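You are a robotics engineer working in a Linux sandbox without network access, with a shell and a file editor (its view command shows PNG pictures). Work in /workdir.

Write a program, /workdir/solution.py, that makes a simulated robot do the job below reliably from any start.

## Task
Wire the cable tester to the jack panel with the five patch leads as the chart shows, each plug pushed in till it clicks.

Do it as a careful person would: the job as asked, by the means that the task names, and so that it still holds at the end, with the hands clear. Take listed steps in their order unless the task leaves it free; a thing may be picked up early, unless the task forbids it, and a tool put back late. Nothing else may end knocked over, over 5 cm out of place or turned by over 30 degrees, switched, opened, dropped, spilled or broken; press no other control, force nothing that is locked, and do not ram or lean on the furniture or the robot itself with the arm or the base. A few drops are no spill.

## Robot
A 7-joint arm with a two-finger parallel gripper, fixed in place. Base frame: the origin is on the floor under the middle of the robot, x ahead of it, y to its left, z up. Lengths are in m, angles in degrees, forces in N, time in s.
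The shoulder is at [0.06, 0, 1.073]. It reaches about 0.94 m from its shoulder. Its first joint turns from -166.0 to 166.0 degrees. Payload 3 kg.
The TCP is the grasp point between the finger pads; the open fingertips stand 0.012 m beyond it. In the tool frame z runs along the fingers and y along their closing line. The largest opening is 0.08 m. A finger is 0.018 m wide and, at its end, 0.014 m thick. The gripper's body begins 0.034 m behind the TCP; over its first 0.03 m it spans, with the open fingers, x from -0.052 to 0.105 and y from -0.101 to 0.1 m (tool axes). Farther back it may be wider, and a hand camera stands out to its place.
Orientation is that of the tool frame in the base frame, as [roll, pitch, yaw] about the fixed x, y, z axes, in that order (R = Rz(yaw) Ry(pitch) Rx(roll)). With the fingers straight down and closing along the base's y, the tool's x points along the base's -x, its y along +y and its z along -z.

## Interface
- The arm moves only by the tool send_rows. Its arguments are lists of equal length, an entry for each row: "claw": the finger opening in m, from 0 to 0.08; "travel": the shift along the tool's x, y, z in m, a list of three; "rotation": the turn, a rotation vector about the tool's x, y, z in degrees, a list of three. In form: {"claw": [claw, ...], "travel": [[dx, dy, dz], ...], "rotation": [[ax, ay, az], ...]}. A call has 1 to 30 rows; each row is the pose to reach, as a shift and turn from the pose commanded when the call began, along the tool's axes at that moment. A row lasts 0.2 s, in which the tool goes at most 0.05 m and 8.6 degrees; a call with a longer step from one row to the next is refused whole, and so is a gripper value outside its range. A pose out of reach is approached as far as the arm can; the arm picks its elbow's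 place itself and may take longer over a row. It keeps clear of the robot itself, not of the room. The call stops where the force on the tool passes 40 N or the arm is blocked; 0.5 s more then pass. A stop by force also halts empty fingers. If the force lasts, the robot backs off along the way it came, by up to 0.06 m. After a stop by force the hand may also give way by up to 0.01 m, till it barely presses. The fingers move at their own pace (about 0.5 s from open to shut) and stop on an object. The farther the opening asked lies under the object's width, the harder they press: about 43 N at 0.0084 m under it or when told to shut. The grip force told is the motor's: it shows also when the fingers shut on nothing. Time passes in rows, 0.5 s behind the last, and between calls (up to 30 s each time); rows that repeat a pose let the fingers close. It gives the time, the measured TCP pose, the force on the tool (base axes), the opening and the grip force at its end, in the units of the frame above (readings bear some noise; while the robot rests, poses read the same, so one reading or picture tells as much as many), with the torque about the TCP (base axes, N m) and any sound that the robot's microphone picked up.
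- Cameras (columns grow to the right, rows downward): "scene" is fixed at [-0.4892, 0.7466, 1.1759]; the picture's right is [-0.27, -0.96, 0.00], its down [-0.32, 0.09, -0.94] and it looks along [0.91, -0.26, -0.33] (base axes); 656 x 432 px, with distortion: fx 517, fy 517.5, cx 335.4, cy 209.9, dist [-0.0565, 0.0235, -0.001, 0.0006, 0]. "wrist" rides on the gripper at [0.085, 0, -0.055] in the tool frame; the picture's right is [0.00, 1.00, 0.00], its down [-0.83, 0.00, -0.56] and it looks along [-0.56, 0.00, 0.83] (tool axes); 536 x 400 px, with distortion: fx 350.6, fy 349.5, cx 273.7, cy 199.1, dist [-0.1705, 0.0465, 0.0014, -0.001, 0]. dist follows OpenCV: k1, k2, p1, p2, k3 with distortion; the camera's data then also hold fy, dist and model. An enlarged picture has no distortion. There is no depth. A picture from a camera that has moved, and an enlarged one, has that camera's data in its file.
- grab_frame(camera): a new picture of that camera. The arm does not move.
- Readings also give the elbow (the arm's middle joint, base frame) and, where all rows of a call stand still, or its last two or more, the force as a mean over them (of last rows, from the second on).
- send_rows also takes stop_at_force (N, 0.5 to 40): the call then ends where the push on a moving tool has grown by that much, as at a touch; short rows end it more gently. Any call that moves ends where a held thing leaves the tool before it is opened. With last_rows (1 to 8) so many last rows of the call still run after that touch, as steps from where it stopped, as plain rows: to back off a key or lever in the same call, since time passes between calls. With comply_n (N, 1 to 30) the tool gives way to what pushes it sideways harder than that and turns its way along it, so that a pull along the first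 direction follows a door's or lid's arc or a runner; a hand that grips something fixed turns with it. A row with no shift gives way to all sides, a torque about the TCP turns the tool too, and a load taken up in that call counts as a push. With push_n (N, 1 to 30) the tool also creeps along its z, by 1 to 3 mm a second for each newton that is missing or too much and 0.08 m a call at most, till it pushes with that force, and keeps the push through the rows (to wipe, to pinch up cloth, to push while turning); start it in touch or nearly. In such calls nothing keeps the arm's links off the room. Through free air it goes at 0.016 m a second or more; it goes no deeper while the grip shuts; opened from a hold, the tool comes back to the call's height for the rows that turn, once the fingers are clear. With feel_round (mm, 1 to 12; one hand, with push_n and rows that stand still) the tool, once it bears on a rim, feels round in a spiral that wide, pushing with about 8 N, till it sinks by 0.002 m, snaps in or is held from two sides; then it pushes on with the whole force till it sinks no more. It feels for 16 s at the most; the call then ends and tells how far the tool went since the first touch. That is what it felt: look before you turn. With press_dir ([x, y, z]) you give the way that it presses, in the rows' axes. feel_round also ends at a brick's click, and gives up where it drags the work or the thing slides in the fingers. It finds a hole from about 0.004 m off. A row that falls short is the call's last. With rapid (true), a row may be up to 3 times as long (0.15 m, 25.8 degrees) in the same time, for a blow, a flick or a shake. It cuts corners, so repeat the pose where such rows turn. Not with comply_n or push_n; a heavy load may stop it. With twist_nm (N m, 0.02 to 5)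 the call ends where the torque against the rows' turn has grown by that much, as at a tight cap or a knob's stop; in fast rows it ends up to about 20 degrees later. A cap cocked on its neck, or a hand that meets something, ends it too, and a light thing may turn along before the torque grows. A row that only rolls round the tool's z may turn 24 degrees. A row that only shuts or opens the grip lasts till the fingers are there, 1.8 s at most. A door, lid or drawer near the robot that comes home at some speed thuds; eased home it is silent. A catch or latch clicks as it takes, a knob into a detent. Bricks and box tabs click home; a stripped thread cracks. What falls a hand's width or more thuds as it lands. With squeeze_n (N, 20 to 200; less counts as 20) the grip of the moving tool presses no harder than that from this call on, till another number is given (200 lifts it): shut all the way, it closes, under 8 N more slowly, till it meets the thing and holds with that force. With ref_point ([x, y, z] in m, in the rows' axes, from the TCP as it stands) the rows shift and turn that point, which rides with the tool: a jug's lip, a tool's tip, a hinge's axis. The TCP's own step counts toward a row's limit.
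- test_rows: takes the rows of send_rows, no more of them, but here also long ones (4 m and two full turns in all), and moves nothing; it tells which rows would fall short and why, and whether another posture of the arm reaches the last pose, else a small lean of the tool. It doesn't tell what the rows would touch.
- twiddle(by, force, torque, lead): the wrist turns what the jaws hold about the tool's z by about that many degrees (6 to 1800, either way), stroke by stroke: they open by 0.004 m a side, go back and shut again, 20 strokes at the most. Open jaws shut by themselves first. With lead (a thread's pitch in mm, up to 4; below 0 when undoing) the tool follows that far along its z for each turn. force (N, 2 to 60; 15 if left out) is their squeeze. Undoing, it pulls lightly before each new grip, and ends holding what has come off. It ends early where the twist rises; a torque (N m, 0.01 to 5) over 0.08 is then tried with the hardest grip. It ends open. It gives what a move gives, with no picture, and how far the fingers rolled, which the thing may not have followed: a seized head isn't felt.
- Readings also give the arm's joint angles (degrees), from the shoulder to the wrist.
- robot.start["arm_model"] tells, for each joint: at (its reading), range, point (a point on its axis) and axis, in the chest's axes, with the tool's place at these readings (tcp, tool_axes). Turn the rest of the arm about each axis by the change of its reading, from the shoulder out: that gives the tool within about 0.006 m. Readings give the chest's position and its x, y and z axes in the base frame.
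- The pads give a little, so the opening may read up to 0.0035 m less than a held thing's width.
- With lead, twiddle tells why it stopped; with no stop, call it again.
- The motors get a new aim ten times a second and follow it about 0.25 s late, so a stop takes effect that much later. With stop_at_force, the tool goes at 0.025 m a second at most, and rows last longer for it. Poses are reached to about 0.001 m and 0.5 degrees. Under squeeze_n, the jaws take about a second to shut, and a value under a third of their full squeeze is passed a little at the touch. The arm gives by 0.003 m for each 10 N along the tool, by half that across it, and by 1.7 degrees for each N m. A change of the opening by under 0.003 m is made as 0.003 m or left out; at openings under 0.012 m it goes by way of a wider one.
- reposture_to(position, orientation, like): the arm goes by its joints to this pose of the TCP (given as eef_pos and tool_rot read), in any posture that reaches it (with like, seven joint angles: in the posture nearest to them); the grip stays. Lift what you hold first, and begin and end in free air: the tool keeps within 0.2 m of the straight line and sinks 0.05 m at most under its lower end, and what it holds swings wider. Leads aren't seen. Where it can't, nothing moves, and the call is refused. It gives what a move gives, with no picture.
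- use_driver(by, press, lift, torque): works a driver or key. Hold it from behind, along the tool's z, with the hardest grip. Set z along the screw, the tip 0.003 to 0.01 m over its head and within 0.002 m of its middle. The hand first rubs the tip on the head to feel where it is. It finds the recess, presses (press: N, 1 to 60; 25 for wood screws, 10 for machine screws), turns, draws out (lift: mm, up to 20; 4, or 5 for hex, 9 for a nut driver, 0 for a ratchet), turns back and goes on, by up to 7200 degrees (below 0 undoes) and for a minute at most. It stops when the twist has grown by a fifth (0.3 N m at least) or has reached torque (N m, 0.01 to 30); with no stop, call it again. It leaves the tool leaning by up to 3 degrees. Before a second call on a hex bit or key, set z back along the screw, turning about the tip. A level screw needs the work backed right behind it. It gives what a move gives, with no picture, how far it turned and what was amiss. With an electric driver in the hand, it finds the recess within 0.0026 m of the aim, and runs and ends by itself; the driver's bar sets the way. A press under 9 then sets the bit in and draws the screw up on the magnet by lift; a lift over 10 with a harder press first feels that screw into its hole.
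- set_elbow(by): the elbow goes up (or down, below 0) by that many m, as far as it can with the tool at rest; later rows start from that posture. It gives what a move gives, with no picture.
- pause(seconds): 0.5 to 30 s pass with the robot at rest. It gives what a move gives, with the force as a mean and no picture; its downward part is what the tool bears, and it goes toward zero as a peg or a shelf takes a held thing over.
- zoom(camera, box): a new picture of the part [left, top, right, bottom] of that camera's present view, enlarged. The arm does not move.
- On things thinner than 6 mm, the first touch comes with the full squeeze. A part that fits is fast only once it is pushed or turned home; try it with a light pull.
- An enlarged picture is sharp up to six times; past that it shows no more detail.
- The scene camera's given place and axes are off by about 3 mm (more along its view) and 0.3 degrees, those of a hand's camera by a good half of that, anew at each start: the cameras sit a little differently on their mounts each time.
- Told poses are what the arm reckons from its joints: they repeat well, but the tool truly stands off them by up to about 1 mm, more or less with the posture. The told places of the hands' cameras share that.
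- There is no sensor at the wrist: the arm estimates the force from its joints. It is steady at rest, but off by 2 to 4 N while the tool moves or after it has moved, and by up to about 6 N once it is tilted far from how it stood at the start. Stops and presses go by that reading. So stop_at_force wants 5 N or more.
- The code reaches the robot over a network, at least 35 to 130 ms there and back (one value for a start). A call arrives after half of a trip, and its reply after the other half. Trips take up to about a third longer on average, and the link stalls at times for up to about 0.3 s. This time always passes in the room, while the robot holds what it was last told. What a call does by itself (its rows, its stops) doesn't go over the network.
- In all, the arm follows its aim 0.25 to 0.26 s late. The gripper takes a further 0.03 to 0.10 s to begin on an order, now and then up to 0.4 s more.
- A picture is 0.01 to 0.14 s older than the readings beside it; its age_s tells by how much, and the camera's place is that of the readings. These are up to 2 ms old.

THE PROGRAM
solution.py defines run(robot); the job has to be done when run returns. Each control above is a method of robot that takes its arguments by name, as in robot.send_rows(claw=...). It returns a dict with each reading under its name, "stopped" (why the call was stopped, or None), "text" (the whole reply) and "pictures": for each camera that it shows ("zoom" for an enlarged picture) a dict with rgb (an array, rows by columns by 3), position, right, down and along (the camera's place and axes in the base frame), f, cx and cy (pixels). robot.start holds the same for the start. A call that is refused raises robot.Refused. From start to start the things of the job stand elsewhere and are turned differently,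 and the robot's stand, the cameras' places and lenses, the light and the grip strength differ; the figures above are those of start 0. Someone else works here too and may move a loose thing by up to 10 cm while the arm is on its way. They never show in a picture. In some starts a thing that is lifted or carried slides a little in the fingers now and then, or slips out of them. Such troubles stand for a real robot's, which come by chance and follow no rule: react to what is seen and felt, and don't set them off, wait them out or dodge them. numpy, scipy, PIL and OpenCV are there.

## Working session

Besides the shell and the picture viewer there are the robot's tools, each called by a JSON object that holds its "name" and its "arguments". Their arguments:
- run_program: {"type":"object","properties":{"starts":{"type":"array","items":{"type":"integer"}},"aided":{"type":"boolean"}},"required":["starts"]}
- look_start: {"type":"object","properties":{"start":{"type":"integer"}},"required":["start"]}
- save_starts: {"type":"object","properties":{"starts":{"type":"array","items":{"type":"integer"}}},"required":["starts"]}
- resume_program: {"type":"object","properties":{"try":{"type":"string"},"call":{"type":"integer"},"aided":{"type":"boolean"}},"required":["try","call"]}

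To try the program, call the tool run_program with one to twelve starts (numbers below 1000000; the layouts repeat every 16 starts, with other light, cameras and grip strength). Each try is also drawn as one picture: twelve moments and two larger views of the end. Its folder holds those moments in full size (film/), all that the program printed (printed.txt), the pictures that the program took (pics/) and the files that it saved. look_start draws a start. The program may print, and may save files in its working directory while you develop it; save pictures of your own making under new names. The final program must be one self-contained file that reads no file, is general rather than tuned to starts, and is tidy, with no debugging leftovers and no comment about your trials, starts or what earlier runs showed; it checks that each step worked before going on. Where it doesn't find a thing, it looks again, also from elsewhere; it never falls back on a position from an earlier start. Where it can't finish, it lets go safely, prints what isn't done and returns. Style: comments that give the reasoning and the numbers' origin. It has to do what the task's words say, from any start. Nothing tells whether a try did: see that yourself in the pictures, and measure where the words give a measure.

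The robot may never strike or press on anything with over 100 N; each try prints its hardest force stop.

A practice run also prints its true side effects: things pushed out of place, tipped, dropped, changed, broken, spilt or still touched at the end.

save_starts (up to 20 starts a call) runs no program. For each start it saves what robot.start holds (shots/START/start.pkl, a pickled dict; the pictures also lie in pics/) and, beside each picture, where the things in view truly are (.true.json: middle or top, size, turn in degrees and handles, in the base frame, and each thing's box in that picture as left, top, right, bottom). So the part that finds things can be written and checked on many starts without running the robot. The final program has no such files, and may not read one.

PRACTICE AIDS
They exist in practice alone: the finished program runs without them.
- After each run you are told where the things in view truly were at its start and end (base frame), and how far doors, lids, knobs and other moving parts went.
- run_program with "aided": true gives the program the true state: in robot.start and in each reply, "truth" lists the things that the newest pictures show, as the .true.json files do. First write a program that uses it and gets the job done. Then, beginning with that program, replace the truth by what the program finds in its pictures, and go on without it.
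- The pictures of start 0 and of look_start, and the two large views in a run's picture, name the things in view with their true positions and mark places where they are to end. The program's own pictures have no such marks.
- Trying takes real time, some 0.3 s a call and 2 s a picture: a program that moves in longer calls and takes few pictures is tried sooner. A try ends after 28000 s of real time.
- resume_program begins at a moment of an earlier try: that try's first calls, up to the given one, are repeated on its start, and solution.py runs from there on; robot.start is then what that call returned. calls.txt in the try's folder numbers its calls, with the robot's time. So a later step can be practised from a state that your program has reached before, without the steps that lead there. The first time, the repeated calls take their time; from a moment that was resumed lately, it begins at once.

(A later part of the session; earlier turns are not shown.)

View /workdir/pics/t.png

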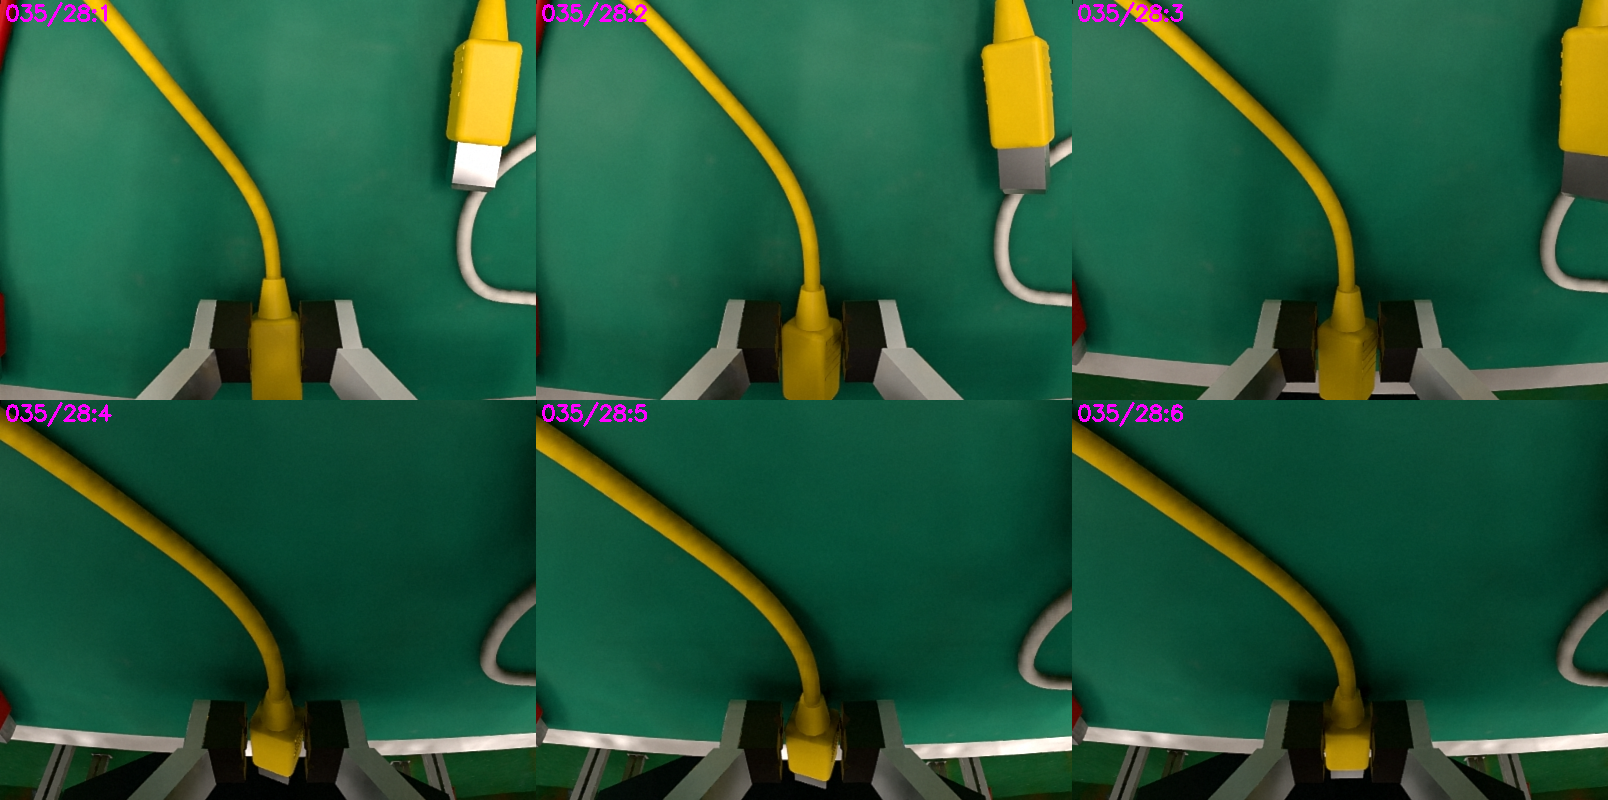

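```bash
cd /workdir && cat mk.sh && wc -l dev/p*.py
```

```text
#!/bin/sh
# ./mk.sh [extra dev files...] : solution.py = p1..p8 + extras
cd /workdir; cat dev/p[1-9]_*.py > dev/lib.py; cat dev/lib.py > solution.py
for f in "$@"; do cat dev/$f.py >> solution.py; done
python -m py_compile solution.py
  199 dev/p1_geom.py
  248 dev/p2_arm.py
  104 dev/p3_boxes.py
   77 dev/p4_plan.py
  223 dev/p5_see.py
  105 dev/p6_chart.py
  343 dev/p7_choose.py
  502 dev/p8_job.py
 1801 total
```

```bash
cd /workdir && cat dev/p8_job.py
```

```text
# ----------------------------------------------------------------- the job

TRAVEL_Z = 0.93   # TCP height at which the hand, leaning or not, clears both boxes
BETWEEN_PLUGS = 0.024  # an opening with which the fingers fit between plugs in their jacks
PUSH_FORCE = 30   # N, the most that the arm keeps up by itself
# (pitch in degrees, spiral in mm) for each push. A plug that lay on a cord is
# held nose up or down and jams; each push straightens it by some 4 degrees.
PUSHES = ((0, 4), (0, 7), (8, 6), (-7, 7))
PATIENCE = 4      # rounds for a lead's free end before the lead is laid anew
ROUNDS = 70       # ten plugs, and ample to spare for shifting and second tries


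class NothingToTake(Trouble):
    """The pictures show no way to go on."""


class Job:
    def __init__(self, robot):
        self.robot, self.arm = robot, Arm(robot)
        self.bench = None
        self.calibrated = False
        self.held = None  # the pinch in which a plug is held
        # What has been tried, so as to try otherwise: for each lead its layings,
        # and the rounds spent on its free end since the last of them.
        self.laid = collections.defaultdict(list)
        self.spent = collections.Counter()

    # Finding the boxes and the chart.

    def look_from(self, pose):
        self.arm.claw = OPEN  # keeps the fingers at the picture's sides
        self.arm.travel(pose.pulled_in(0.33, 0.72))
        self.arm.unwind()
        self.calibrated = self.calibrated or self.arm.calibrate()
        return self.arm.look()

    def tester_views(self):
        """Pictures toward the tester: where the fixed camera shows it, else all round."""
        def glimpses():
            yield tester_glimpse(View(self.robot.start["pictures"]["scene"]))
            for bearing in (0, 45, 90, -45, -90):
                ground = SHOULDER * (1, 1, 0) + 0.55 * level(bearing) + BENCH_Z * UP
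                yield tester_glimpse(self.look_from(camera_pose(ground, bearing, 0.5)))

        for place in glimpses():
            for aside in (0, -20, 20) if place is not None else ():
                yield self.look_from(camera_pose(place, bearing_of(place) + aside, 0.38))

    def find_tester(self):
        tester = Box("tester", 5, 0.101, 0.10, 0.062)
        for view in self.tester_views():
            place = tester_glimpse(view)
            if place is not None and place_tester(tester, view, place) > 0.5:
                tester.search(view, grid(span(0.01, 0.002), span(0.012, 0.0015), [0.0]), span(5, 1), 1.0)
                if np.median(tester.fit(view)) > 0.4:
                    return tester
        raise Trouble("the tester was not found")

    def find_panel(self, tester):
        """The panel stands in line with the tester, on its right."""
        panel = Box("panel", 6, 0.113, 0.05, 0.049)
        for y, distance in ((-0.2, 0.36), (-0.3, 0.36), (-0.25, 0.42)):
            view = self.look_from(camera_pose(tester.point(y=y), tester.heading, distance))
            panel.origin, panel.heading = tester.point(y=-0.3), tester.heading
            panel.search(view, grid(span(0.03, 0.002), span(0.09, 0.0015), [0.0]), span(6, 2), 1.0)
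            # One jack astray, five bezels would still fit; so the worst one decides.
            if panel.fit(view).min() > 0.3:
                return panel
        raise Trouble("the jack panel was not found")

    def find_chart(self, tester):
        """The chart stands behind the boxes."""
        for y, height in itertools.product((-0.12, -0.04, -0.2), (0.11, 0.14)):
            chart = read_chart(self.look_from(
                camera_pose(tester.point(0.28, y, height), tester.heading, 0.42, 22)))
            if chart:
                return chart
        raise Trouble("the chart could not be read")

    def measure(self, box):
        """Fit the jacks from close by, as a plug has only a millimetre or two of play."""
        for aside in (0.0, 0.02, -0.02):
            pose = Pose(box.point(-0.085, aside, 0.085), box.heading, 15).unwound()
            self.arm.travel(pose.at_height(0.97))
            self.arm.move(pose)
            met = box.fit(self.arm.look())
            self.arm.move(pose.at_height(0.97))
            if np.median(met) > 0.7:
                return
        raise Trouble(f"the jacks of the {box.name} could not be made out")

    def get_bearings(self):
        tester = self.find_tester()
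        panel = self.find_panel(tester)
        chart = self.find_chart(tester)
        for box in (tester, panel):
            self.measure(box)
        self.bench = Bench(tester, panel, chart)

    # Looking for the leads.

    def sight_from(self, pose):
        view = self.look_from(pose)
        return self.bench.sight(view, self.arm.pose, self.arm.width)

    def overview(self, *places):
        """Sights of these places (x, y in the tester's axes), the nearest end first."""
        targets = sorted((self.bench.tester.point(x, y, -JACK_HEIGHT) for x, y in places), key=bearing_of)
        if bearing_of(self.arm.pose.position) > bearing_of(np.mean(targets, 0)):
            targets.reverse()
        return [self.sight_from(camera_pose(t, bearing_of(t), 0.42, -5)) for t in targets]

    def check_jacks(self, sights):
        """Strike off any plug that has been pulled out again; in doubt, a close look decides."""
        bench = self.bench
        for end in list(bench.seated):
            if not any(bench.shown_in(*end, sight, 0.15) for sight in sights):
                close = self.sight_from(camera_pose(bench.seat(*end), end[1].heading, 0.26, -8))
                if not bench.shown_in(*end, close, 0.4):
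                    del bench.seated[end]

    def survey(self):
        """Look over the whole bench; from further places too while a plug is missing."""
        bench = self.bench
        sights = self.overview((-0.05, 0.3), (-0.05, -0.11), (-0.05, -0.5))
        self.check_jacks(sights)
        bench.take_in(sights)
        for places in (((-0.12, -0.3), (-0.12, 0.1)), ((0.1, 0.3), (0.1, -0.56))):
            if len(bench.plugs) + len(bench.seated) < 2 * len(NAMES):
                bench.take_in(bench.sights + self.overview(*places))

    def look_closely(self, plug, heading):
        """The plug as it lies now, seen from just above; None if it is not there."""
        arm, bench = self.arm, self.bench
        outward = bearing_of(plug.middle)
        poses = [camera_pose(plug.middle, h, distance, tilt) for h, distance, tilt in
                 ((heading, 0.22, -8), (outward, 0.24, -5), (outward, 0.27, 12))]
        pose = next((p for p in poses if bench.hand_fits(p, OPEN, 0.015)), None)
        if pose is None:
            return plug
        arm.travel(pose.at_height(max(pose.position[2], TRAVEL_Z)))
        arm.unwind()
        arm.move(pose)
        sight = bench.sight(arm.look(), arm.pose, arm.width)
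        bench.plan = Plan(bench.tester, bench.sights + [sight])
        seen = sight.plug_near(plug.colour, plug.middle)
        if seen and np.linalg.norm(seen.middle - plug.middle) < 0.012:
            seen.colour = plug.colour
            return seen
        # Lying against its partner, a plug has no clear outline; but it is still there.
        body = plug.middle + grid(span(0.009, 0.003), span(0.003, 0.003), [0.0]) @ plug.axes.T
        return plug if alike(sight.labels_at(body), plug.colour).mean() > 0.9 else None

    # Handling a plug.

    def holds(self, widths):
        return widths[0] < self.arm.width < widths[1]

    def take(self, pinch):
        """Come down from above, gently at the last, and close the fingers."""
        arm, pose, name = self.arm, pinch.pose, NAMES[pinch.plug.colour]
        over = [pose.shifted(height * UP) for height in (0.08, 0.06, 0.045, 0.032, 0.022)]
        self.bench.failed.append(pose)  # till it has worked
        arm.claw = pinch.claw
        arm.rise(TRAVEL_Z)
        arm.travel(Pose(pose.position, pose.heading, pose.tilt).at_height(TRAVEL_Z).pulled_in(0.0, 0.75))
        if not (arm.get_ready(over[0], over[-1], pose) and arm.move(*over)):
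            raise Trouble(f"the {name} plug is out of reach")
        arm.settle(over[-1], 0.001)
        arm.move(pose, step=0.0025, stop_at_force=7)
        if pose.roll and arm.pose.near(pose, 0.007, 2.0):
            # The lower finger stands on the bench and rises as it closes; the hand follows down.
            arm.set_claw(HELD_AT_ALL[1])
            arm.move(pose, step=0.0025, stop_at_force=7)
        if not arm.pose.near(pose, 0.003, 2.0):
            raise Trouble(f"the fingers did not get down beside the {name} plug")
        arm.set_claw(0.0)
        if not self.holds(HELD_CORD if pinch.on_cord else HELD_AT_ALL):
            raise Trouble(f"the fingers missed the {name} plug")
        self.bench.failed.pop()
        self.held = pinch

    def take_flat(self, pinch):
        """Take a plug by its sides; where it stands on an edge, with the hand rolled."""
        self.take(pinch)
        if self.arm.width < HELD_FLAT[1]:
            return
        for roll in (ROLL, -ROLL):
            rolled = Pinch(pinch.plug, ROLLED_GRIP, pinch.skew, roll=roll)
            if not self.holds(HELD_FLAT) and self.bench.fits(rolled):
                self.let_go(rolled.claw)
                with contextlib.suppress(Trouble):  # the hand's low end may come down on a lead
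                    self.take(rolled)
        if self.held is None:
            self.let_go(self.arm.width + 0.012)
            self.take(pinch)

    def carry(self, *way):
        """Falling short of a way point does no harm; losing the plug or meeting something does."""
        arm, width = self.arm, self.arm.width
        arm.move(*way, step=0.025, turn=6.0)
        if arm.width < width / 2:
            name, self.held = NAMES[self.held.plug.colour], None
            raise Trouble(f"the {name} plug slipped out of the fingers")
        if arm.reply["stopped"]:
            raise Trouble(f"the arm was stopped: {arm.reply['stopped']}")

    def let_go(self, claw):
        """Open and draw back along the fingers, then rise."""
        arm = self.arm
        arm.set_claw(claw)
        self.held = None
        back = arm.pose.shifted(-0.03 * arm.axes[:, 2])
        arm.move(back, back.at_height(max(back.position[2], TRAVEL_Z)))
        arm.rise(TRAVEL_Z)

    def lower(self, pose):
        """Lower what is held to the pose at which it would be gripped."""
        self.carry(pose.shifted(0.02 * UP))
        self.arm.move(pose.shifted(0.002 * UP), step=0.004, stop_at_force=6)

    def set_down(self, pose):
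        self.lower(pose)
        self.let_go(self.arm.width + 0.012)

    def regrip(self, pose):
        """Lean the hand over to the wiring grip with the fingers barely open.
        Caged between them, the plug stays on the bench and cannot roll."""
        arm, plug = self.arm, self.held.plug
        arm.set_claw(arm.width + 0.003)
        self.held = None
        leant = arm.move(pose, turn=5.0)
        arm.set_claw(0.0)
        if not (leant and self.holds(HELD_AT_ALL)):
            raise Trouble(f"the fingers did not get a new hold on the {NAMES[plug.colour]} plug")
        self.held = Pinch(plug, WIRING_GRIP, 0)

    def take_for_wiring(self, plug):
        """True with the plug in the fingers, False if it has only been moved to a better place."""
        bench, planned = self.bench, self.bench.approach(plug)[0].pose
        seen = self.look_closely(plug, planned.heading)
        pinch, shift = bench.approach(seen) if seen else (None, None)
        if pinch is None:
            bench.failed.append(planned)
            raise Trouble(f"the {NAMES[plug.colour]} plug "
                          + ("cannot be gripped where it lies" if seen else "is not where it was"))
        if shift is None:
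            self.take_flat(pinch)
            return True
        self.take(pinch)
        up, over, down, *leant = pinch.shift_way(shift)
        self.carry(up, over)
        if pinch.keeps:
            self.lower(down)
            self.regrip(*leant)
        else:
            self.set_down(down)
        return pinch.keeps

    def lay(self, laying):
        """Lift the lead till it hangs free, which untwists it, and lay it down."""
        arm, bench = self.arm, self.bench
        self.laid[self.held.plug.colour].append(laying)
        low = arm.pose.at_height(BENCH_Z + 0.11)
        upright = Pose(low.position, low.heading)
        self.carry(low, upright.at_height(BENCH_Z + 0.21).pulled_in(0.34, 0.72),
                   upright.at_height(BENCH_Z + HANG_HEIGHT + 0.01).pulled_in(0.36, 0.58))
        hanging, *down = [bench.holding(*place) for place in laying.way()]
        self.carry(*round_the_base(arm.pose, hanging))
        arm.unwind()
        self.robot.pause(seconds=2)  # the swinging dies down
        self.carry(*down)

    def plug_in(self, box, side):
        """Push the held plug into its jack of this box till it clicks."""
        arm, bench, colour = self.arm, self.bench, self.held.plug.colour
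        if not self.holds(HELD_FLAT):
            raise Trouble(f"the {NAMES[colour]} plug has turned in the fingers")
        ahead = level(box.heading)
        # 10 mm of air allow for a plug that has slid forward in the fingers.
        nose = bench.jack(colour, box) - 0.01 * ahead
        for pitch, spiral in PUSHES:
            middle = nose - NOSE_END * turned(box.heading, pitch)[:, 0]
            ready = self.held.grip.pose(middle, box.heading, pitch).unwound()
            self.carry(ready.shifted(-0.004 * ahead), ready)
            arm.settle(ready)
            if not arm.pose.near(ready, 0.002, 1.5):
                raise Trouble(f"the arm fell short of the {box.name}")
            if arm.push(ahead, PUSH_FORCE, spiral):
                bench.seated[colour, box] = side
                self.let_go(BETWEEN_PLUGS)
                return
            self.carry(arm.pose.shifted(((ready.position - arm.pose.position) @ ahead - 0.004) * ahead))
        raise Trouble(f"the {NAMES[colour]} plug did not click into the {box.name}")

    def grip_in_jack(self, colour, box):
        arm = self.arm
        pinch = Pinch(Plug(colour, self.bench.seat(colour, box), box.heading), WIRING_GRIP, 0)
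        back = pinch.pose.shifted(-0.03 * pinch.pose.axes[:, 2])
        arm.claw = BETWEEN_PLUGS
        arm.travel(back.at_height(TRAVEL_Z))
        arm.unwind()
        if not (arm.move(back) and arm.move(pinch.pose, step=0.0025, stop_at_force=7)):
            raise Trouble(f"the fingers did not get down beside the {NAMES[colour]} plug")
        arm.set_claw(0.0)
        if not self.holds(HELD_AT_ALL):
            raise Trouble(f"the fingers missed the {NAMES[colour]} plug")
        return pinch

    def unplug(self, colour, box):
        """Take a plug out of its jack again."""
        arm = self.arm
        pinch, tugged = self.grip_in_jack(colour, box), arm.tugged
        arm.move(pinch.pose.shifted(-0.03 * level(box.heading)), step=0.004)
        arm.tugged = tugged  # this pop was meant
        self.held = pinch
        del self.bench.seated[colour, box]

    def press_home(self):
        """A tug may have drawn a plug out by less than the pictures show, so each is pushed again."""
        arm = self.arm
        arm.tugged = False
        ends = list(self.bench.seated)
        for colour, box in ends:
            with contextlib.suppress(Trouble):  # one that cannot be gripped does not hold up the rest
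                gripped = self.grip_in_jack(colour, box).pose
                clicked = arm.push(level(box.heading), PUSH_FORCE, 1)
                # On a plug that was far out, the fingers reach the box before it is home.
                if not (clicked or arm.pose.near(gripped, 0.004, 10)) and ends.count((colour, box)) < 3:
                    ends.append((colour, box))
            self.let_go(BETWEEN_PLUGS)

    # The order of the work.

    def cheapest(self, choices):
        """Of (cost, colour, laying, ...) the best; a laying that has been tried costs more."""
        def cost(choice):
            base, colour, laying = choice[:3]
            return base + sum(4 + (old.chord == laying.chord) for old in self.laid[colour]
                              if (old.box, old.side) == (laying.box, laying.side))

        return min(choices, key=cost, default=None)

    def park(self, sides):
        """Lay the held lead down beside the boxes. Let go before them, it would
        hang half over the bench's edge and might slide off."""
        bench, colour = self.bench, self.held.plug.colour
        choice = self.cheapest((cost, colour, laying) for side in sides
                               for cost, laying in bench.parkings(colour, side))
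        if choice:
            laying = choice[2]
            self.lay(laying)
            self.set_down(bench.holding(*laying.end, BODY[2], laying.heading))

    def begin_lead(self):
        choice = self.cheapest((cost, plug.colour, laying, plug)
                               for cost, plug, laying in self.bench.openings())
        if choice is None:
            self.bench.failed.clear()  # with nothing else left, those are worth another try
            raise NothingToTake("no lead is in sight that could be taken")
        _, colour, laying, plug = choice
        self.spent[colour] = 0
        if self.take_for_wiring(plug):
            self.first_end(colour, laying)

    def first_end(self, colour, laying):
        if not self.holds(HELD_FLAT):
            self.park((-1, 1))
            raise Trouble(f"the {NAMES[colour]} plug lay on its side")
        try:
            self.lay(laying)
            self.plug_in(laying.box, laying.side)
        except Trouble as trouble:
            if self.held and not isinstance(trouble, Caught):
                self.park([laying.side])
            raise

    def second_end(self, colour, box, side):
        arm, bench = self.arm, self.bench
        start, end = bench.tester.local(arm.pose.position)[1], bench.jack_y(colour, box)
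        # High enough to pass over the plugs that are in already.
        self.carry(arm.pose.at_height(BENCH_Z + 0.12), bench.holding(-0.06, (start + end) / 2, 0.13, 0),
                   bench.holding(-0.05, end, 0.11, 0))
        self.plug_in(box, side)

    def finish_lead(self, colour):
        """Wire the free end; if it is not to be had, take the other out and lay the lead anew."""
        bench = self.bench
        first, = bench.ends_in(colour)
        side = bench.seated[colour, first]
        self.spent[colour] += 1
        free = next((plug for plug in bench.loose(colour) if bench.approach(plug)[0]), None)
        if free is None or self.spent[colour] > PATIENCE:
            # A lead with a twist in it may lie down better the other way.
            choice = self.cheapest((cost + 2 * (way != side), colour, laying) for way in (-1, 1)
                                   for cost, laying in bench.layings(colour, way))
            if choice is None:
                raise NothingToTake(f"there is no room to lay the {NAMES[colour]} lead")
            self.spent[colour] = 0
            self.unplug(colour, first)
            self.first_end(colour, choice[2])
        elif self.take_for_wiring(free):
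            if not self.holds(HELD_FLAT):
                self.spent[colour] = PATIENCE
                self.let_go(self.held.claw)
                raise Trouble(f"the {NAMES[colour]} plug lies on its side")
            self.second_end(colour, bench.panel if first is bench.tester else bench.tester, -side)

    def put_down(self):
        """Put what is held at the nearest free place before the boxes."""
        bench, pinch, here = self.bench, self.held, self.arm.pose
        colour = pinch.plug.colour
        heading, room = here.heading - pinch.grip.facing, bench.room(colour)
        spots = [Plug(colour, bench.on_mat(place), heading)
                 for place in grid([-0.08, -0.1, -0.12], np.arange(-0.6, 0.4, 0.02))]
        poses = {spot: Pose(pinch.grip.pose(spot.middle, heading).position, here.heading, pinch.pose.tilt)
                 for spot in spots}
        spot = min(spots, key=lambda s: (not bench.hand_fits(poses[s], pinch.claw),
                                         not bench.free_place(s, room),
                                         np.linalg.norm(s.middle - here.position)))
        self.carry(here.at_height(max(here.position[2], BENCH_Z + 0.11)), poses[spot].shifted(0.1 * UP))
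        self.set_down(poses[spot])

    def unhook(self):
        """A cord can catch on the ledge over a pad. It slips off when it pulls from the
        side, so the open hand goes gently both ways along the boxes, fingertips first."""
        arm, tester = self.arm, self.bench.tester

        def gently(pose):
            with contextlib.suppress(Caught):
                return arm.move(pose, step=0.025, stop_at_force=8)

        self.held = None
        arm.set_claw(arm.width + 0.012)
        for _ in range(3):
            low = Pose(tester.point(-0.1, tester.local(arm.pose.position)[1], 0.08), tester.heading).unwound()
            gently(arm.pose.at_height(low.position[2]))
            arm.claw = OPEN
            for side in (1, -1):
                rolled = Pose(low.position, low.heading, 0, 35 * side)
                gently(rolled)
                gently(rolled.shifted(0.25 * side * tester.axes[:, 1]).pulled_in(0.33, 0.72))
            gently(low)
            # No cord that is in its jacks reaches this high.
            if gently(low.at_height(BENCH_Z + 0.36)):
                return

    def clear_hand(self, trouble):
        """After a trouble, get the hand empty and up in free air."""
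        caught = isinstance(trouble, Caught)
        try:
            if self.held:
                self.put_down()
        except Trouble as further:
            caught |= isinstance(further, Caught)
        if not caught:
            with contextlib.suppress(Caught):
                return self.let_go(max(self.arm.claw, self.arm.width + 0.012))
        self.unhook()

    def missing(self):
        return [(colour, box) for colour in NAMES for box in self.bench.boxes
                if (colour, box) not in self.bench.seated]

    def wire_all(self):
        idle = 0
        for _ in range(ROUNDS):
            try:
                self.survey()
                begun = [colour for colour in NAMES if len(self.bench.ends_in(colour)) == 1]
                if begun:
                    self.finish_lead(begun[0])
                elif self.missing():
                    self.begin_lead()
                elif self.arm.tugged:
                    self.press_home()
                else:
                    return
                idle = 0
            except (Trouble, self.robot.Refused) as trouble:
                idle = idle + 1 if isinstance(trouble, NothingToTake) else 0
                if idle == 3:
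                    print(f"Giving up, as {trouble}.")
                    return
                print(f"Trying again, as {trouble}.")
                self.clear_hand(trouble)


def run(robot):
    job = Job(robot)
    try:
        job.get_bearings()
    except Trouble as trouble:
        print(f"Nothing is wired, as {trouble}.")
        return
    job.wire_all()
    for colour, box in job.missing():
        print(f"Not done: the {NAMES[colour]} lead is not in the {box.name}.")
    if not job.missing():
        print("All five leads are wired as the chart shows.")
```

```bash
cd /workdir && cat dev/p7_choose.py
```

```text
# ------------------------------------------------- choosing the next move

# With this grip the hand leans back far enough to clear the box at the jack.
WIRING_GRIP = Grip(0, 25)
# The pads turn a plug straight as they close. At 30 degrees that moves it 3.5 mm
# forward (by the square of the angle), and at 60 it all but slides out.
WIRING_SKEWS = (0, 15, -15, 30, -30)
# A twisted cord holds its plug up on an edge; a hand that is rolled can still
# take it by its sides. Its body then clears the bench by 7 mm, and the lower
# finger keeps it 3 mm higher on the plug.
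ROLLED_GRIP, ROLL = Grip(0, 25, 0.003), 20
OTHER_GRIPS = [WIRING_GRIP, Grip(180, -25), Grip(0, 0), Grip(180, 0), Grip(180, 25), Grip(0, -25)]
# From these the hand can turn to the wiring grip without letting go. At 35 degrees
# the camera still passes a box that is 5 cm behind the plug's middle.
KEEPING_GRIPS = [Grip(0, 0), Grip(0, -15), Grip(0, -25), Grip(0, -35)]

# A lead is stiff and keeps the shape of a V. Pushed about on the bench, its
# free plug would slide over the edge, so it is lifted till it hangs and then
# laid down along the boxes.
HANG_HEIGHT = 0.5    # of the held plug; the free one hangs 0.42 m lower
HANG_BEHIND = 0.085  # the free plug hangs so far behind the held one
LAY_TURN = 55.0      # the held plug points so far away from the landing place
LANDING_BACK = 0.075  # the free plug lands so far behind the held one's last place
BEFORE_JACK = -0.05  # that place; the landing is then between the boxes and the bench's edge
LEG = 0.24           # from a plug's middle to the bend of the V
SHIFT_LIFT = 0.06    # takes the fingers over the cords that are wired
LONGEST_SPAN = 0.29  # a free plug farther from the jack gets dragged to this


class Pinch:
    """How the fingers come down on a plug, or on its cord at a (point, heading)."""

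    def __init__(self, plug, grip, skew, cord=None, roll=0):
        self.plug, self.grip, self.skew, self.on_cord = plug, grip, skew, cord is not None
        self.point, self.heading = cord or (plug.middle, plug.heading)
        heading, slant, lean = self.heading + skew, np.radians(abs(skew)), np.radians(abs(grip.lean))
        if self.on_cord:
            # A cord is thin, so the fingers' lowest corner goes right down to the bench.
            height = BENCH_Z + 0.013 * np.cos(lean) + 0.009 * np.sin(lean)
            pose = grip.pose(self.point - GRIP_AT[0] * level(heading), heading).at_height(height)
            thick = 0.004
        else:
            ahead = 0.0035 * min((skew / 30) ** 2, 1) * level(plug.heading)
            thick = 0.019 if roll else 2 * BODY[1]
            pose = grip.pose(self.point + ahead + (thick / 2 - BODY[1]) * UP, heading, roll=roll)
        self.pose = pose.unwound()
        # The thing's width across the 18 mm of the pads, and some 5 mm of air each side.
        self.claw = (thick + 0.008) / np.cos(slant) + 0.018 * np.tan(slant) + 0.003
        self.keeps = grip in KEEPING_GRIPS and not self.on_cord

    def shift_way(self, shift):
        """Up, across and down; with a keeping grip the hand then leans over for wiring."""
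        pose, end = self.pose, self.pose.shifted(shift)
        if not self.keeps:
            return [pose.shifted(SHIFT_LIFT * UP), end.shifted(SHIFT_LIFT * UP), end]
        # Leaning 15 degrees less on the way, the wrist keeps away from the robot.
        down, leant = (Pose(end.position, end.heading, tilt) for tilt in (pose.tilt + 15, WIRING_GRIP.lean))
        return [pose.shifted(0.02 * UP), down.shifted(0.02 * UP), down, leant]


class Laying:
    """A way to lay a lead down. The held plug ends at `end` with `heading` (in the
    tester's axes), before a jack of `box` if one is given; the free one lands
    `chord` m to its left (side 1) or right (side -1)."""

    def __init__(self, end, heading, side, chord, box=None):
        self.end, self.heading, self.side, self.chord, self.box = end, heading, side, chord, box

    def places(self, points):
        """The tester's (x, y) for points given in the axes of the held plug at its end."""
        return self.end + np.asarray(points) @ turned(self.heading)[:2, :2].T

    def way(self):
        """The held plug's (x, y, height, turn, pitch) in the tester's axes. Up high the
        hand is kept upright, where the arm has the most room to move."""
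        turn, upright = -LAY_TURN * self.side, -WIRING_GRIP.lean
        x, y = (-LANDING_BACK, self.side * self.chord) + HANG_BEHIND * level(turn)[:2]
        way = np.array([(x, y, HANG_HEIGHT, turn, upright),
                        (x, y, 0.42, turn, upright),
                        (-0.03, 0.45 * y, 0.28, turn, upright),
                        (-0.02, 0, 0.16, 0.6 * turn, -15),
                        (0, 0, 0.09, 0, 0)])
        way[:, :2] = self.places(way[:, :2])
        way[:, 3] += self.heading
        return way

    def landing(self):
        """Where the free plug may come to lie: within some 3 cm of its aim."""
        spans = np.arange(min(self.chord, LONGEST_SPAN) - 0.03, self.chord + 0.03, 0.01)
        return self.places(grid([-0.09, -0.06, -0.03], self.side * spans))

    def shape(self):
        """Points along the V as it comes to lie."""
        bend = (-0.03 - np.sqrt(LEG ** 2 - self.chord ** 2 / 4), self.side * self.chord / 2)
        return self.places(np.vstack([along((0, 0), bend, 8),
                                      along((-0.06, self.side * self.chord), bend, 8)]))


class Bench:
    """What the latest pictures show, and which moves that allows."""

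    def __init__(self, tester, panel, chart):
        self.tester, self.panel, self.chart = tester, panel, chart
        self.boxes = (tester, panel)
        self.box_blocks = tester.blocks() + panel.blocks()
        # The chart stands somewhere behind the boxes; the hand keeps out of there.
        self.chart_block = (tester.origin, tester.axes, (0.12, -0.42, -0.05), (0.5, 0.18, 0.24))
        self.seated = {}  # (colour, box) -> the side on which that plug's partner was laid
        self.failed = []  # the poses of pinches that came to nothing
        self.sights, self.plan, self.plugs = [], None, []

    def jack(self, colour, box):
        return box.jack(self.chart[colour][box is self.panel])

    def jack_y(self, colour, box):
        return self.tester.local(self.jack(colour, box))[1]

    def ends_in(self, colour):
        return [box for box in self.boxes if (colour, box) in self.seated]

    def loose(self, colour):
        return [plug for plug in self.plugs if plug.colour == colour]

    def holding(self, x, y, height, turn, pitch=0.0):
        """The hand's pose that has the held plug at a place in the tester's axes."""
        return WIRING_GRIP.pose(self.tester.point(x, y, height - JACK_HEIGHT),
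                                self.tester.heading + turn, pitch).unwound()

    # Reading the pictures.

    def sight(self, view, pose, claw):
        hulls = [origin + block(low - 0.002, high + 0.002, 0.05) @ axes.T
                 for origin, axes, low, high in self.box_blocks]
        return Sight(view, hulls + np.split(pose.position + finger_points(claw) @ pose.axes.T, 2))

    def may_hold_plug(self, place):
        x, y, _ = self.tester.local(place)
        behind_boxes = x > 0.1 and -0.42 < y < 0.16
        return self.plan.inside(place) > -0.012 and x < 0.28 and not behind_boxes

    def in_jack(self, plug, sight):
        """Whether a plug that seems to lie on the bench is really one up in a jack."""
        pixel = sight.view.project(plug.middle)
        there = sight.view.at_height(pixel, self.tester.origin[2])
        return any(np.linalg.norm(self.seat(*end) - there) < 0.015 for end in self.seated)

    def seat(self, colour, box):
        """The middle of a plug that is home: its body touches the bezel."""
        return self.jack(colour, box) - BODY[0] * box.axes[:, 0]

    def shown_in(self, colour, box, sight, most_bare):
        """Whether a picture shows the plug's colour where its body should be.
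        Other leads may cross it, so only the bare bench or box speak against it."""
        points = self.seat(colour, box) + grid(np.arange(-0.014, 0.009, 0.002), span(0.004, 0.002),
                                               [0.004]) @ box.axes.T
        shown = sight.labels_at(points, True)
        return alike(shown, colour).mean() > 0.35 and np.isin(shown, (UNSEEN, MAT, OTHER)).mean() < most_bare

    def take_in(self, sights):
        self.sights, self.plan = sights, Plan(self.tester, sights)
        found = distinct([plug for sight in sights for plug in sight.plugs(self.may_hold_plug)
                          if not self.in_jack(plug, sight)])
        due = {colour: 2 - len(self.ends_in(colour)) for colour in NAMES}
        # The count of the loose plugs settles what their brightness leaves open.
        pale = [plug for plug in found if plug.colour >= WHITE][:due[WHITE] + due[GREY]]
        whites = np.clip(sum(p.colour == WHITE for p in pale), len(pale) - due[GREY], due[WHITE])
        for k, plug in enumerate(sorted(pale, key=lambda p: -p.shine)):
            plug.colour = WHITE if k < whites else GREY
        self.plugs = pale + [plug for colour in (RED, YELLOW, BLUE)
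                             for plug in [p for p in found if p.colour == colour][:due[colour]]]

    def across_jacks(self, colour):
        """Whether a loose lead hangs across the jacks. Pale ones do not stand out from the bezels."""
        count = 0
        for box in self.boxes if colour < WHITE and not self.ends_in(colour) else ():
            points = box.origin + grid([0.0], span(box.offsets[0] + 0.012, 0.002),
                                       span(0.014, 0.002)) @ box.axes.T
            sight = min(self.sights, key=lambda s: np.linalg.norm(s.view.project(box.origin) - s.view.centre))
            # The face and the bezels mirror the leads, but dimmer than the mat.
            paint = sight.view.sample(sight.view.colour, sight.view.project(points))
            count += ((paint.max(1) > 0.8 * sight.mat_level) & (sight.labels_at(points, True) == colour)).sum()
        return count > 15

    # Where the hand can go.

    def room(self, colour):
        return self.plan.room(colour, [plug.middle + 0.02 * plug.axes[:, 0] for plug in self.loose(colour)])

    def hand_fits(self, pose, claw, margin=0.0):
        # A plug in a jack counts by its core, as the hand may pass it closer than a box.
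        plugs = [(self.jack(colour, box), box.axes, (-0.034, -0.003, -JACK_HEIGHT), (0, 0.003, -0.002))
                 for colour, box in self.seated]
        return (pose.reach_left > margin and
                room_for(pose, claw, self.box_blocks + [self.chart_block] + plugs) > 0.006 + margin)

    def fingers_fit(self, pinch):
        """Whether nothing but the pinched thing lies under and between the fingers."""
        pose = pinch.pose
        tip = (pose.position + 0.0125 * pose.axes[:, 2]) * (1, 1, 0) + BENCH_Z * UP
        points = tip + grid(span(0.012, 0.002), span(pinch.claw / 2 + 0.016, 0.002),
                            [0.0]) @ turned(pose.heading).T
        x, y, _ = ((points - pinch.point) @ turned(pinch.heading)).T
        # Seen from aside, a plug's top shows up to 7 mm beyond its foot.
        beside = np.abs(y) > (0.007 if pinch.on_cord else np.where(x > BOOT_END, 0.014, 0.009))
        # Closer in, another lead is known by its colour. Pinched along, it would hang on a finger.
        shown = self.plan.at(self.plan.leads, points)
        foreign = (np.abs(y) > 0.005) & (x < 0.002) & ~alike(shown, pinch.plug.colour)
        return (shown[beside | foreign] > 0).sum() < 3

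    def fits(self, pinch):
        return (not any(pinch.pose.near(pose, 0.012, 18) for pose in self.failed)
                and self.fingers_fit(pinch) and self.hand_fits(pinch.pose, pinch.claw))

    def wiring_pinch(self, plug):
        """The straightest pinch with which this plug can go into a jack, or None."""
        return next(filter(self.fits, (Pinch(plug, WIRING_GRIP, s) for s in WIRING_SKEWS)), None)

    def cord_of(self, plug):
        """(point, heading) along the first 12 cm of a plug's cord, as far as it can be followed."""
        point, heading = plug.middle + BOOT_END * level(plug.heading), plug.heading
        turns = span(40, 2.5)
        for _ in range(10):
            fan = np.array([point - 0.012 * level(heading + turn) for turn in turns])
            runs, count = ndimage.label(alike(self.plan.at(self.plan.leads, fan), plug.colour))
            if count == 0:
                return
            # Where cords meet, this one is the one that goes on straightest.
            heading += min((turns[runs == k + 1].mean() for k in range(count)), key=abs)
            point = point - 0.012 * level(heading)
            yield point, heading

    def free_place(self, plug, room):
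        """Whether a plug could lie there and be taken for wiring."""
        length = plug.middle + np.outer(span(0.02, 0.01), level(plug.heading))
        return (self.plan.inside(plug.middle) > 0.03 and self.plan.at(room, length).min() > 0.03
                and all(np.linalg.norm(plug.middle - self.jack(plug.colour, box)) < LONGEST_SPAN + 0.02
                        for box in self.ends_in(plug.colour))
                and any(self.hand_fits(p.pose, p.claw, 0.009)
                        for p in (Pinch(plug, WIRING_GRIP, s) for s in WIRING_SKEWS)))

    def shifting(self, plug):
        """For a plug that lies badly: any pinch, and the shortest shift to a good place."""
        room = self.room(plug.colour)
        others = [p.middle for p in self.plugs if np.linalg.norm(p.middle - plug.middle) > 0.012]
        shifts = grid(span(0.16, 0.01), span(0.16, 0.02), [0.0]) @ self.tester.axes.T
        shifts = [s for s in sorted(shifts, key=np.linalg.norm) if np.linalg.norm(s) > 0.015
                  and all(np.linalg.norm(plug.middle + s - other) > 0.05 for other in others)]
        good = (s for s in shifts if self.free_place(plug.shifted(s), room))
        shifts = list(itertools.islice(good, 6))
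        # The straighter the pinch and the nearer to the plug, the surer the plug follows.
        ways = sorted(itertools.product(enumerate([None, *self.cord_of(plug)]), span(60, 15)),
                      key=lambda way: abs(way[1]) + 35 * np.sqrt(way[0][0]))
        # A lead that leans on a box topples when it is shifted and let go.
        grips = KEEPING_GRIPS + OTHER_GRIPS if self.across_jacks(plug.colour) else OTHER_GRIPS
        pinches = (Pinch(plug, grip, skew, cord) for (_, cord), skew in ways for grip in grips)
        for pinch in filter(self.fits, pinches):
            for shift in shifts:
                up, over, *rest = pinch.shift_way(shift)
                if all(self.hand_fits(pose, pinch.claw) for pose in (up.toward(over, 0.5), *rest)):
                    return pinch, shift
        return None, None

    def approach(self, plug):
        """(pinch, shift): no shift if the plug can be wired at once, no pinch if it cannot be had."""
        pinch = self.wiring_pinch(plug)
        return (pinch, None) if pinch else self.shifting(plug)

    # Which lead to begin, and how.

    def on_mat(self, places):
        """Points on the bench for places (x, y) in the tester's axes."""
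        return self.tester.origin + places @ self.tester.axes[:, :2].T + (BODY[2] - JACK_HEIGHT) * UP

    def crowding(self, room, places):
        """From 0 where no other lead is within 4 cm of the places, to 1 right on them."""
        return np.clip(1 - self.plan.at(room, self.on_mat(places)) / 0.04, 0, 1).mean()

    def can_lay(self, laying):
        poses = [self.holding(*place) for place in laying.way()]
        return (poses[0].reach_left > 0.05 and all(pose.reach_left > 0 for pose in poses)
                and abs(poses[0].heading - poses[-1].heading) < 180
                and self.plan.inside(self.on_mat(laying.landing())).min() > 0.02)

    def layings(self, colour, side):
        """(cost, laying) for each way to lay a lead to a jack, its free plug on this side."""
        room = self.room(colour)
        for box, chord in itertools.product(self.boxes, (0.22, 0.25, 0.28, 0.31, 0.34)):
            laying = Laying((BEFORE_JACK, self.jack_y(colour, box)), 0, side, chord, box)
            if self.can_lay(laying):
                # Laid away from the other box, the lead has to be turned over later.
                turned_over = (side > 0) != (box is self.panel)
                yield 12 * self.crowding(room, laying.landing()) + turned_over + 15 * abs(chord - 0.28), laying

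    def parkings(self, colour, side):
        """(cost, laying) for the best ways to lay a lead beside the boxes, all of it on the mat."""
        room = self.room(colour)
        others = np.array([p.middle for p in self.plugs if p.colour != colour]).reshape(-1, 1, 3)
        ends = grid(np.arange(-0.12, 0.01, 0.03), np.arange(-0.66, 0.43, 0.03))
        # The boxes and all that lies behind them; a plug there could not be seen.
        taken = (self.tester.origin, self.tester.axes, (0.0, -0.39, -0.1), (0.5, 0.125, 0.1))
        for chord in (0.14, 0.18):
            choices = []
            for end, heading in itertools.product(ends, range(135, 226, 15)):
                laying = Laying(end, heading, side, chord)
                shape = self.on_mat(laying.shape())
                # The held plug is put down exactly; the rest may stray by several centimetres.
                spare = min(self.plan.inside(shape[2:]).min(), gap_to(shape, *taken))
                if spare > 0.035:
                    covered = (np.linalg.norm(others - shape, axis=2).min(1) < 0.04).sum()
                    choices.append((covered + 4 * self.crowding(room, laying.landing())
                                    + 2 * self.crowding(room, laying.shape()) - 100 * min(spare, 0.08), laying))
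            for cost, laying in sorted(choices, key=lambda choice: choice[0]):
                plug = Plug(colour, self.on_mat(laying.end), self.tester.heading + laying.heading)
                if self.can_lay(laying) and self.free_place(plug, room):
                    yield cost, laying
                    break

    def burial(self, colour):
        """How many other loose plugs this lead would cover once it is wired. Those
        up to 7 cm beside it count in part, as the hand needs room there too."""
        left, right = (self.jack_y(colour, box) for box in self.boxes)
        places = (self.tester.local(p.middle) for p in self.plugs if p.colour != colour)
        return sum(np.clip(1 + min(y - right, left - y) / 0.07, 0, 1) for x, y, _ in places if x < 0)

    def openings(self):
        """(cost, plug, laying) for each way to begin a lead."""
        for plug in self.plugs:
            pinch, shift = self.approach(plug)
            if pinch is None:
                continue
            cost = abs(pinch.skew) / 60 if shift is None else 2 + 35 * np.linalg.norm(shift)
            cost += 5 * self.burial(plug.colour)
            cost += 4 * sum(np.linalg.norm(pose.position - plug.middle) < 0.025 for pose in self.failed)
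            # A lead that hangs across the jacks would be in the way of the others.
            cost -= 12 * self.across_jacks(plug.colour)
            # The V lies down without a twist when the free plug keeps to its side.
            sides = [np.sign((other.middle - plug.middle) @ plug.axes[:, 1])
                     for other in self.loose(plug.colour) if other is not plug]
            for side in sides or (-1, 1):
                for more, laying in self.layings(plug.colour, side):
                    yield cost + more + 2 * (not sides), plug, laying
```

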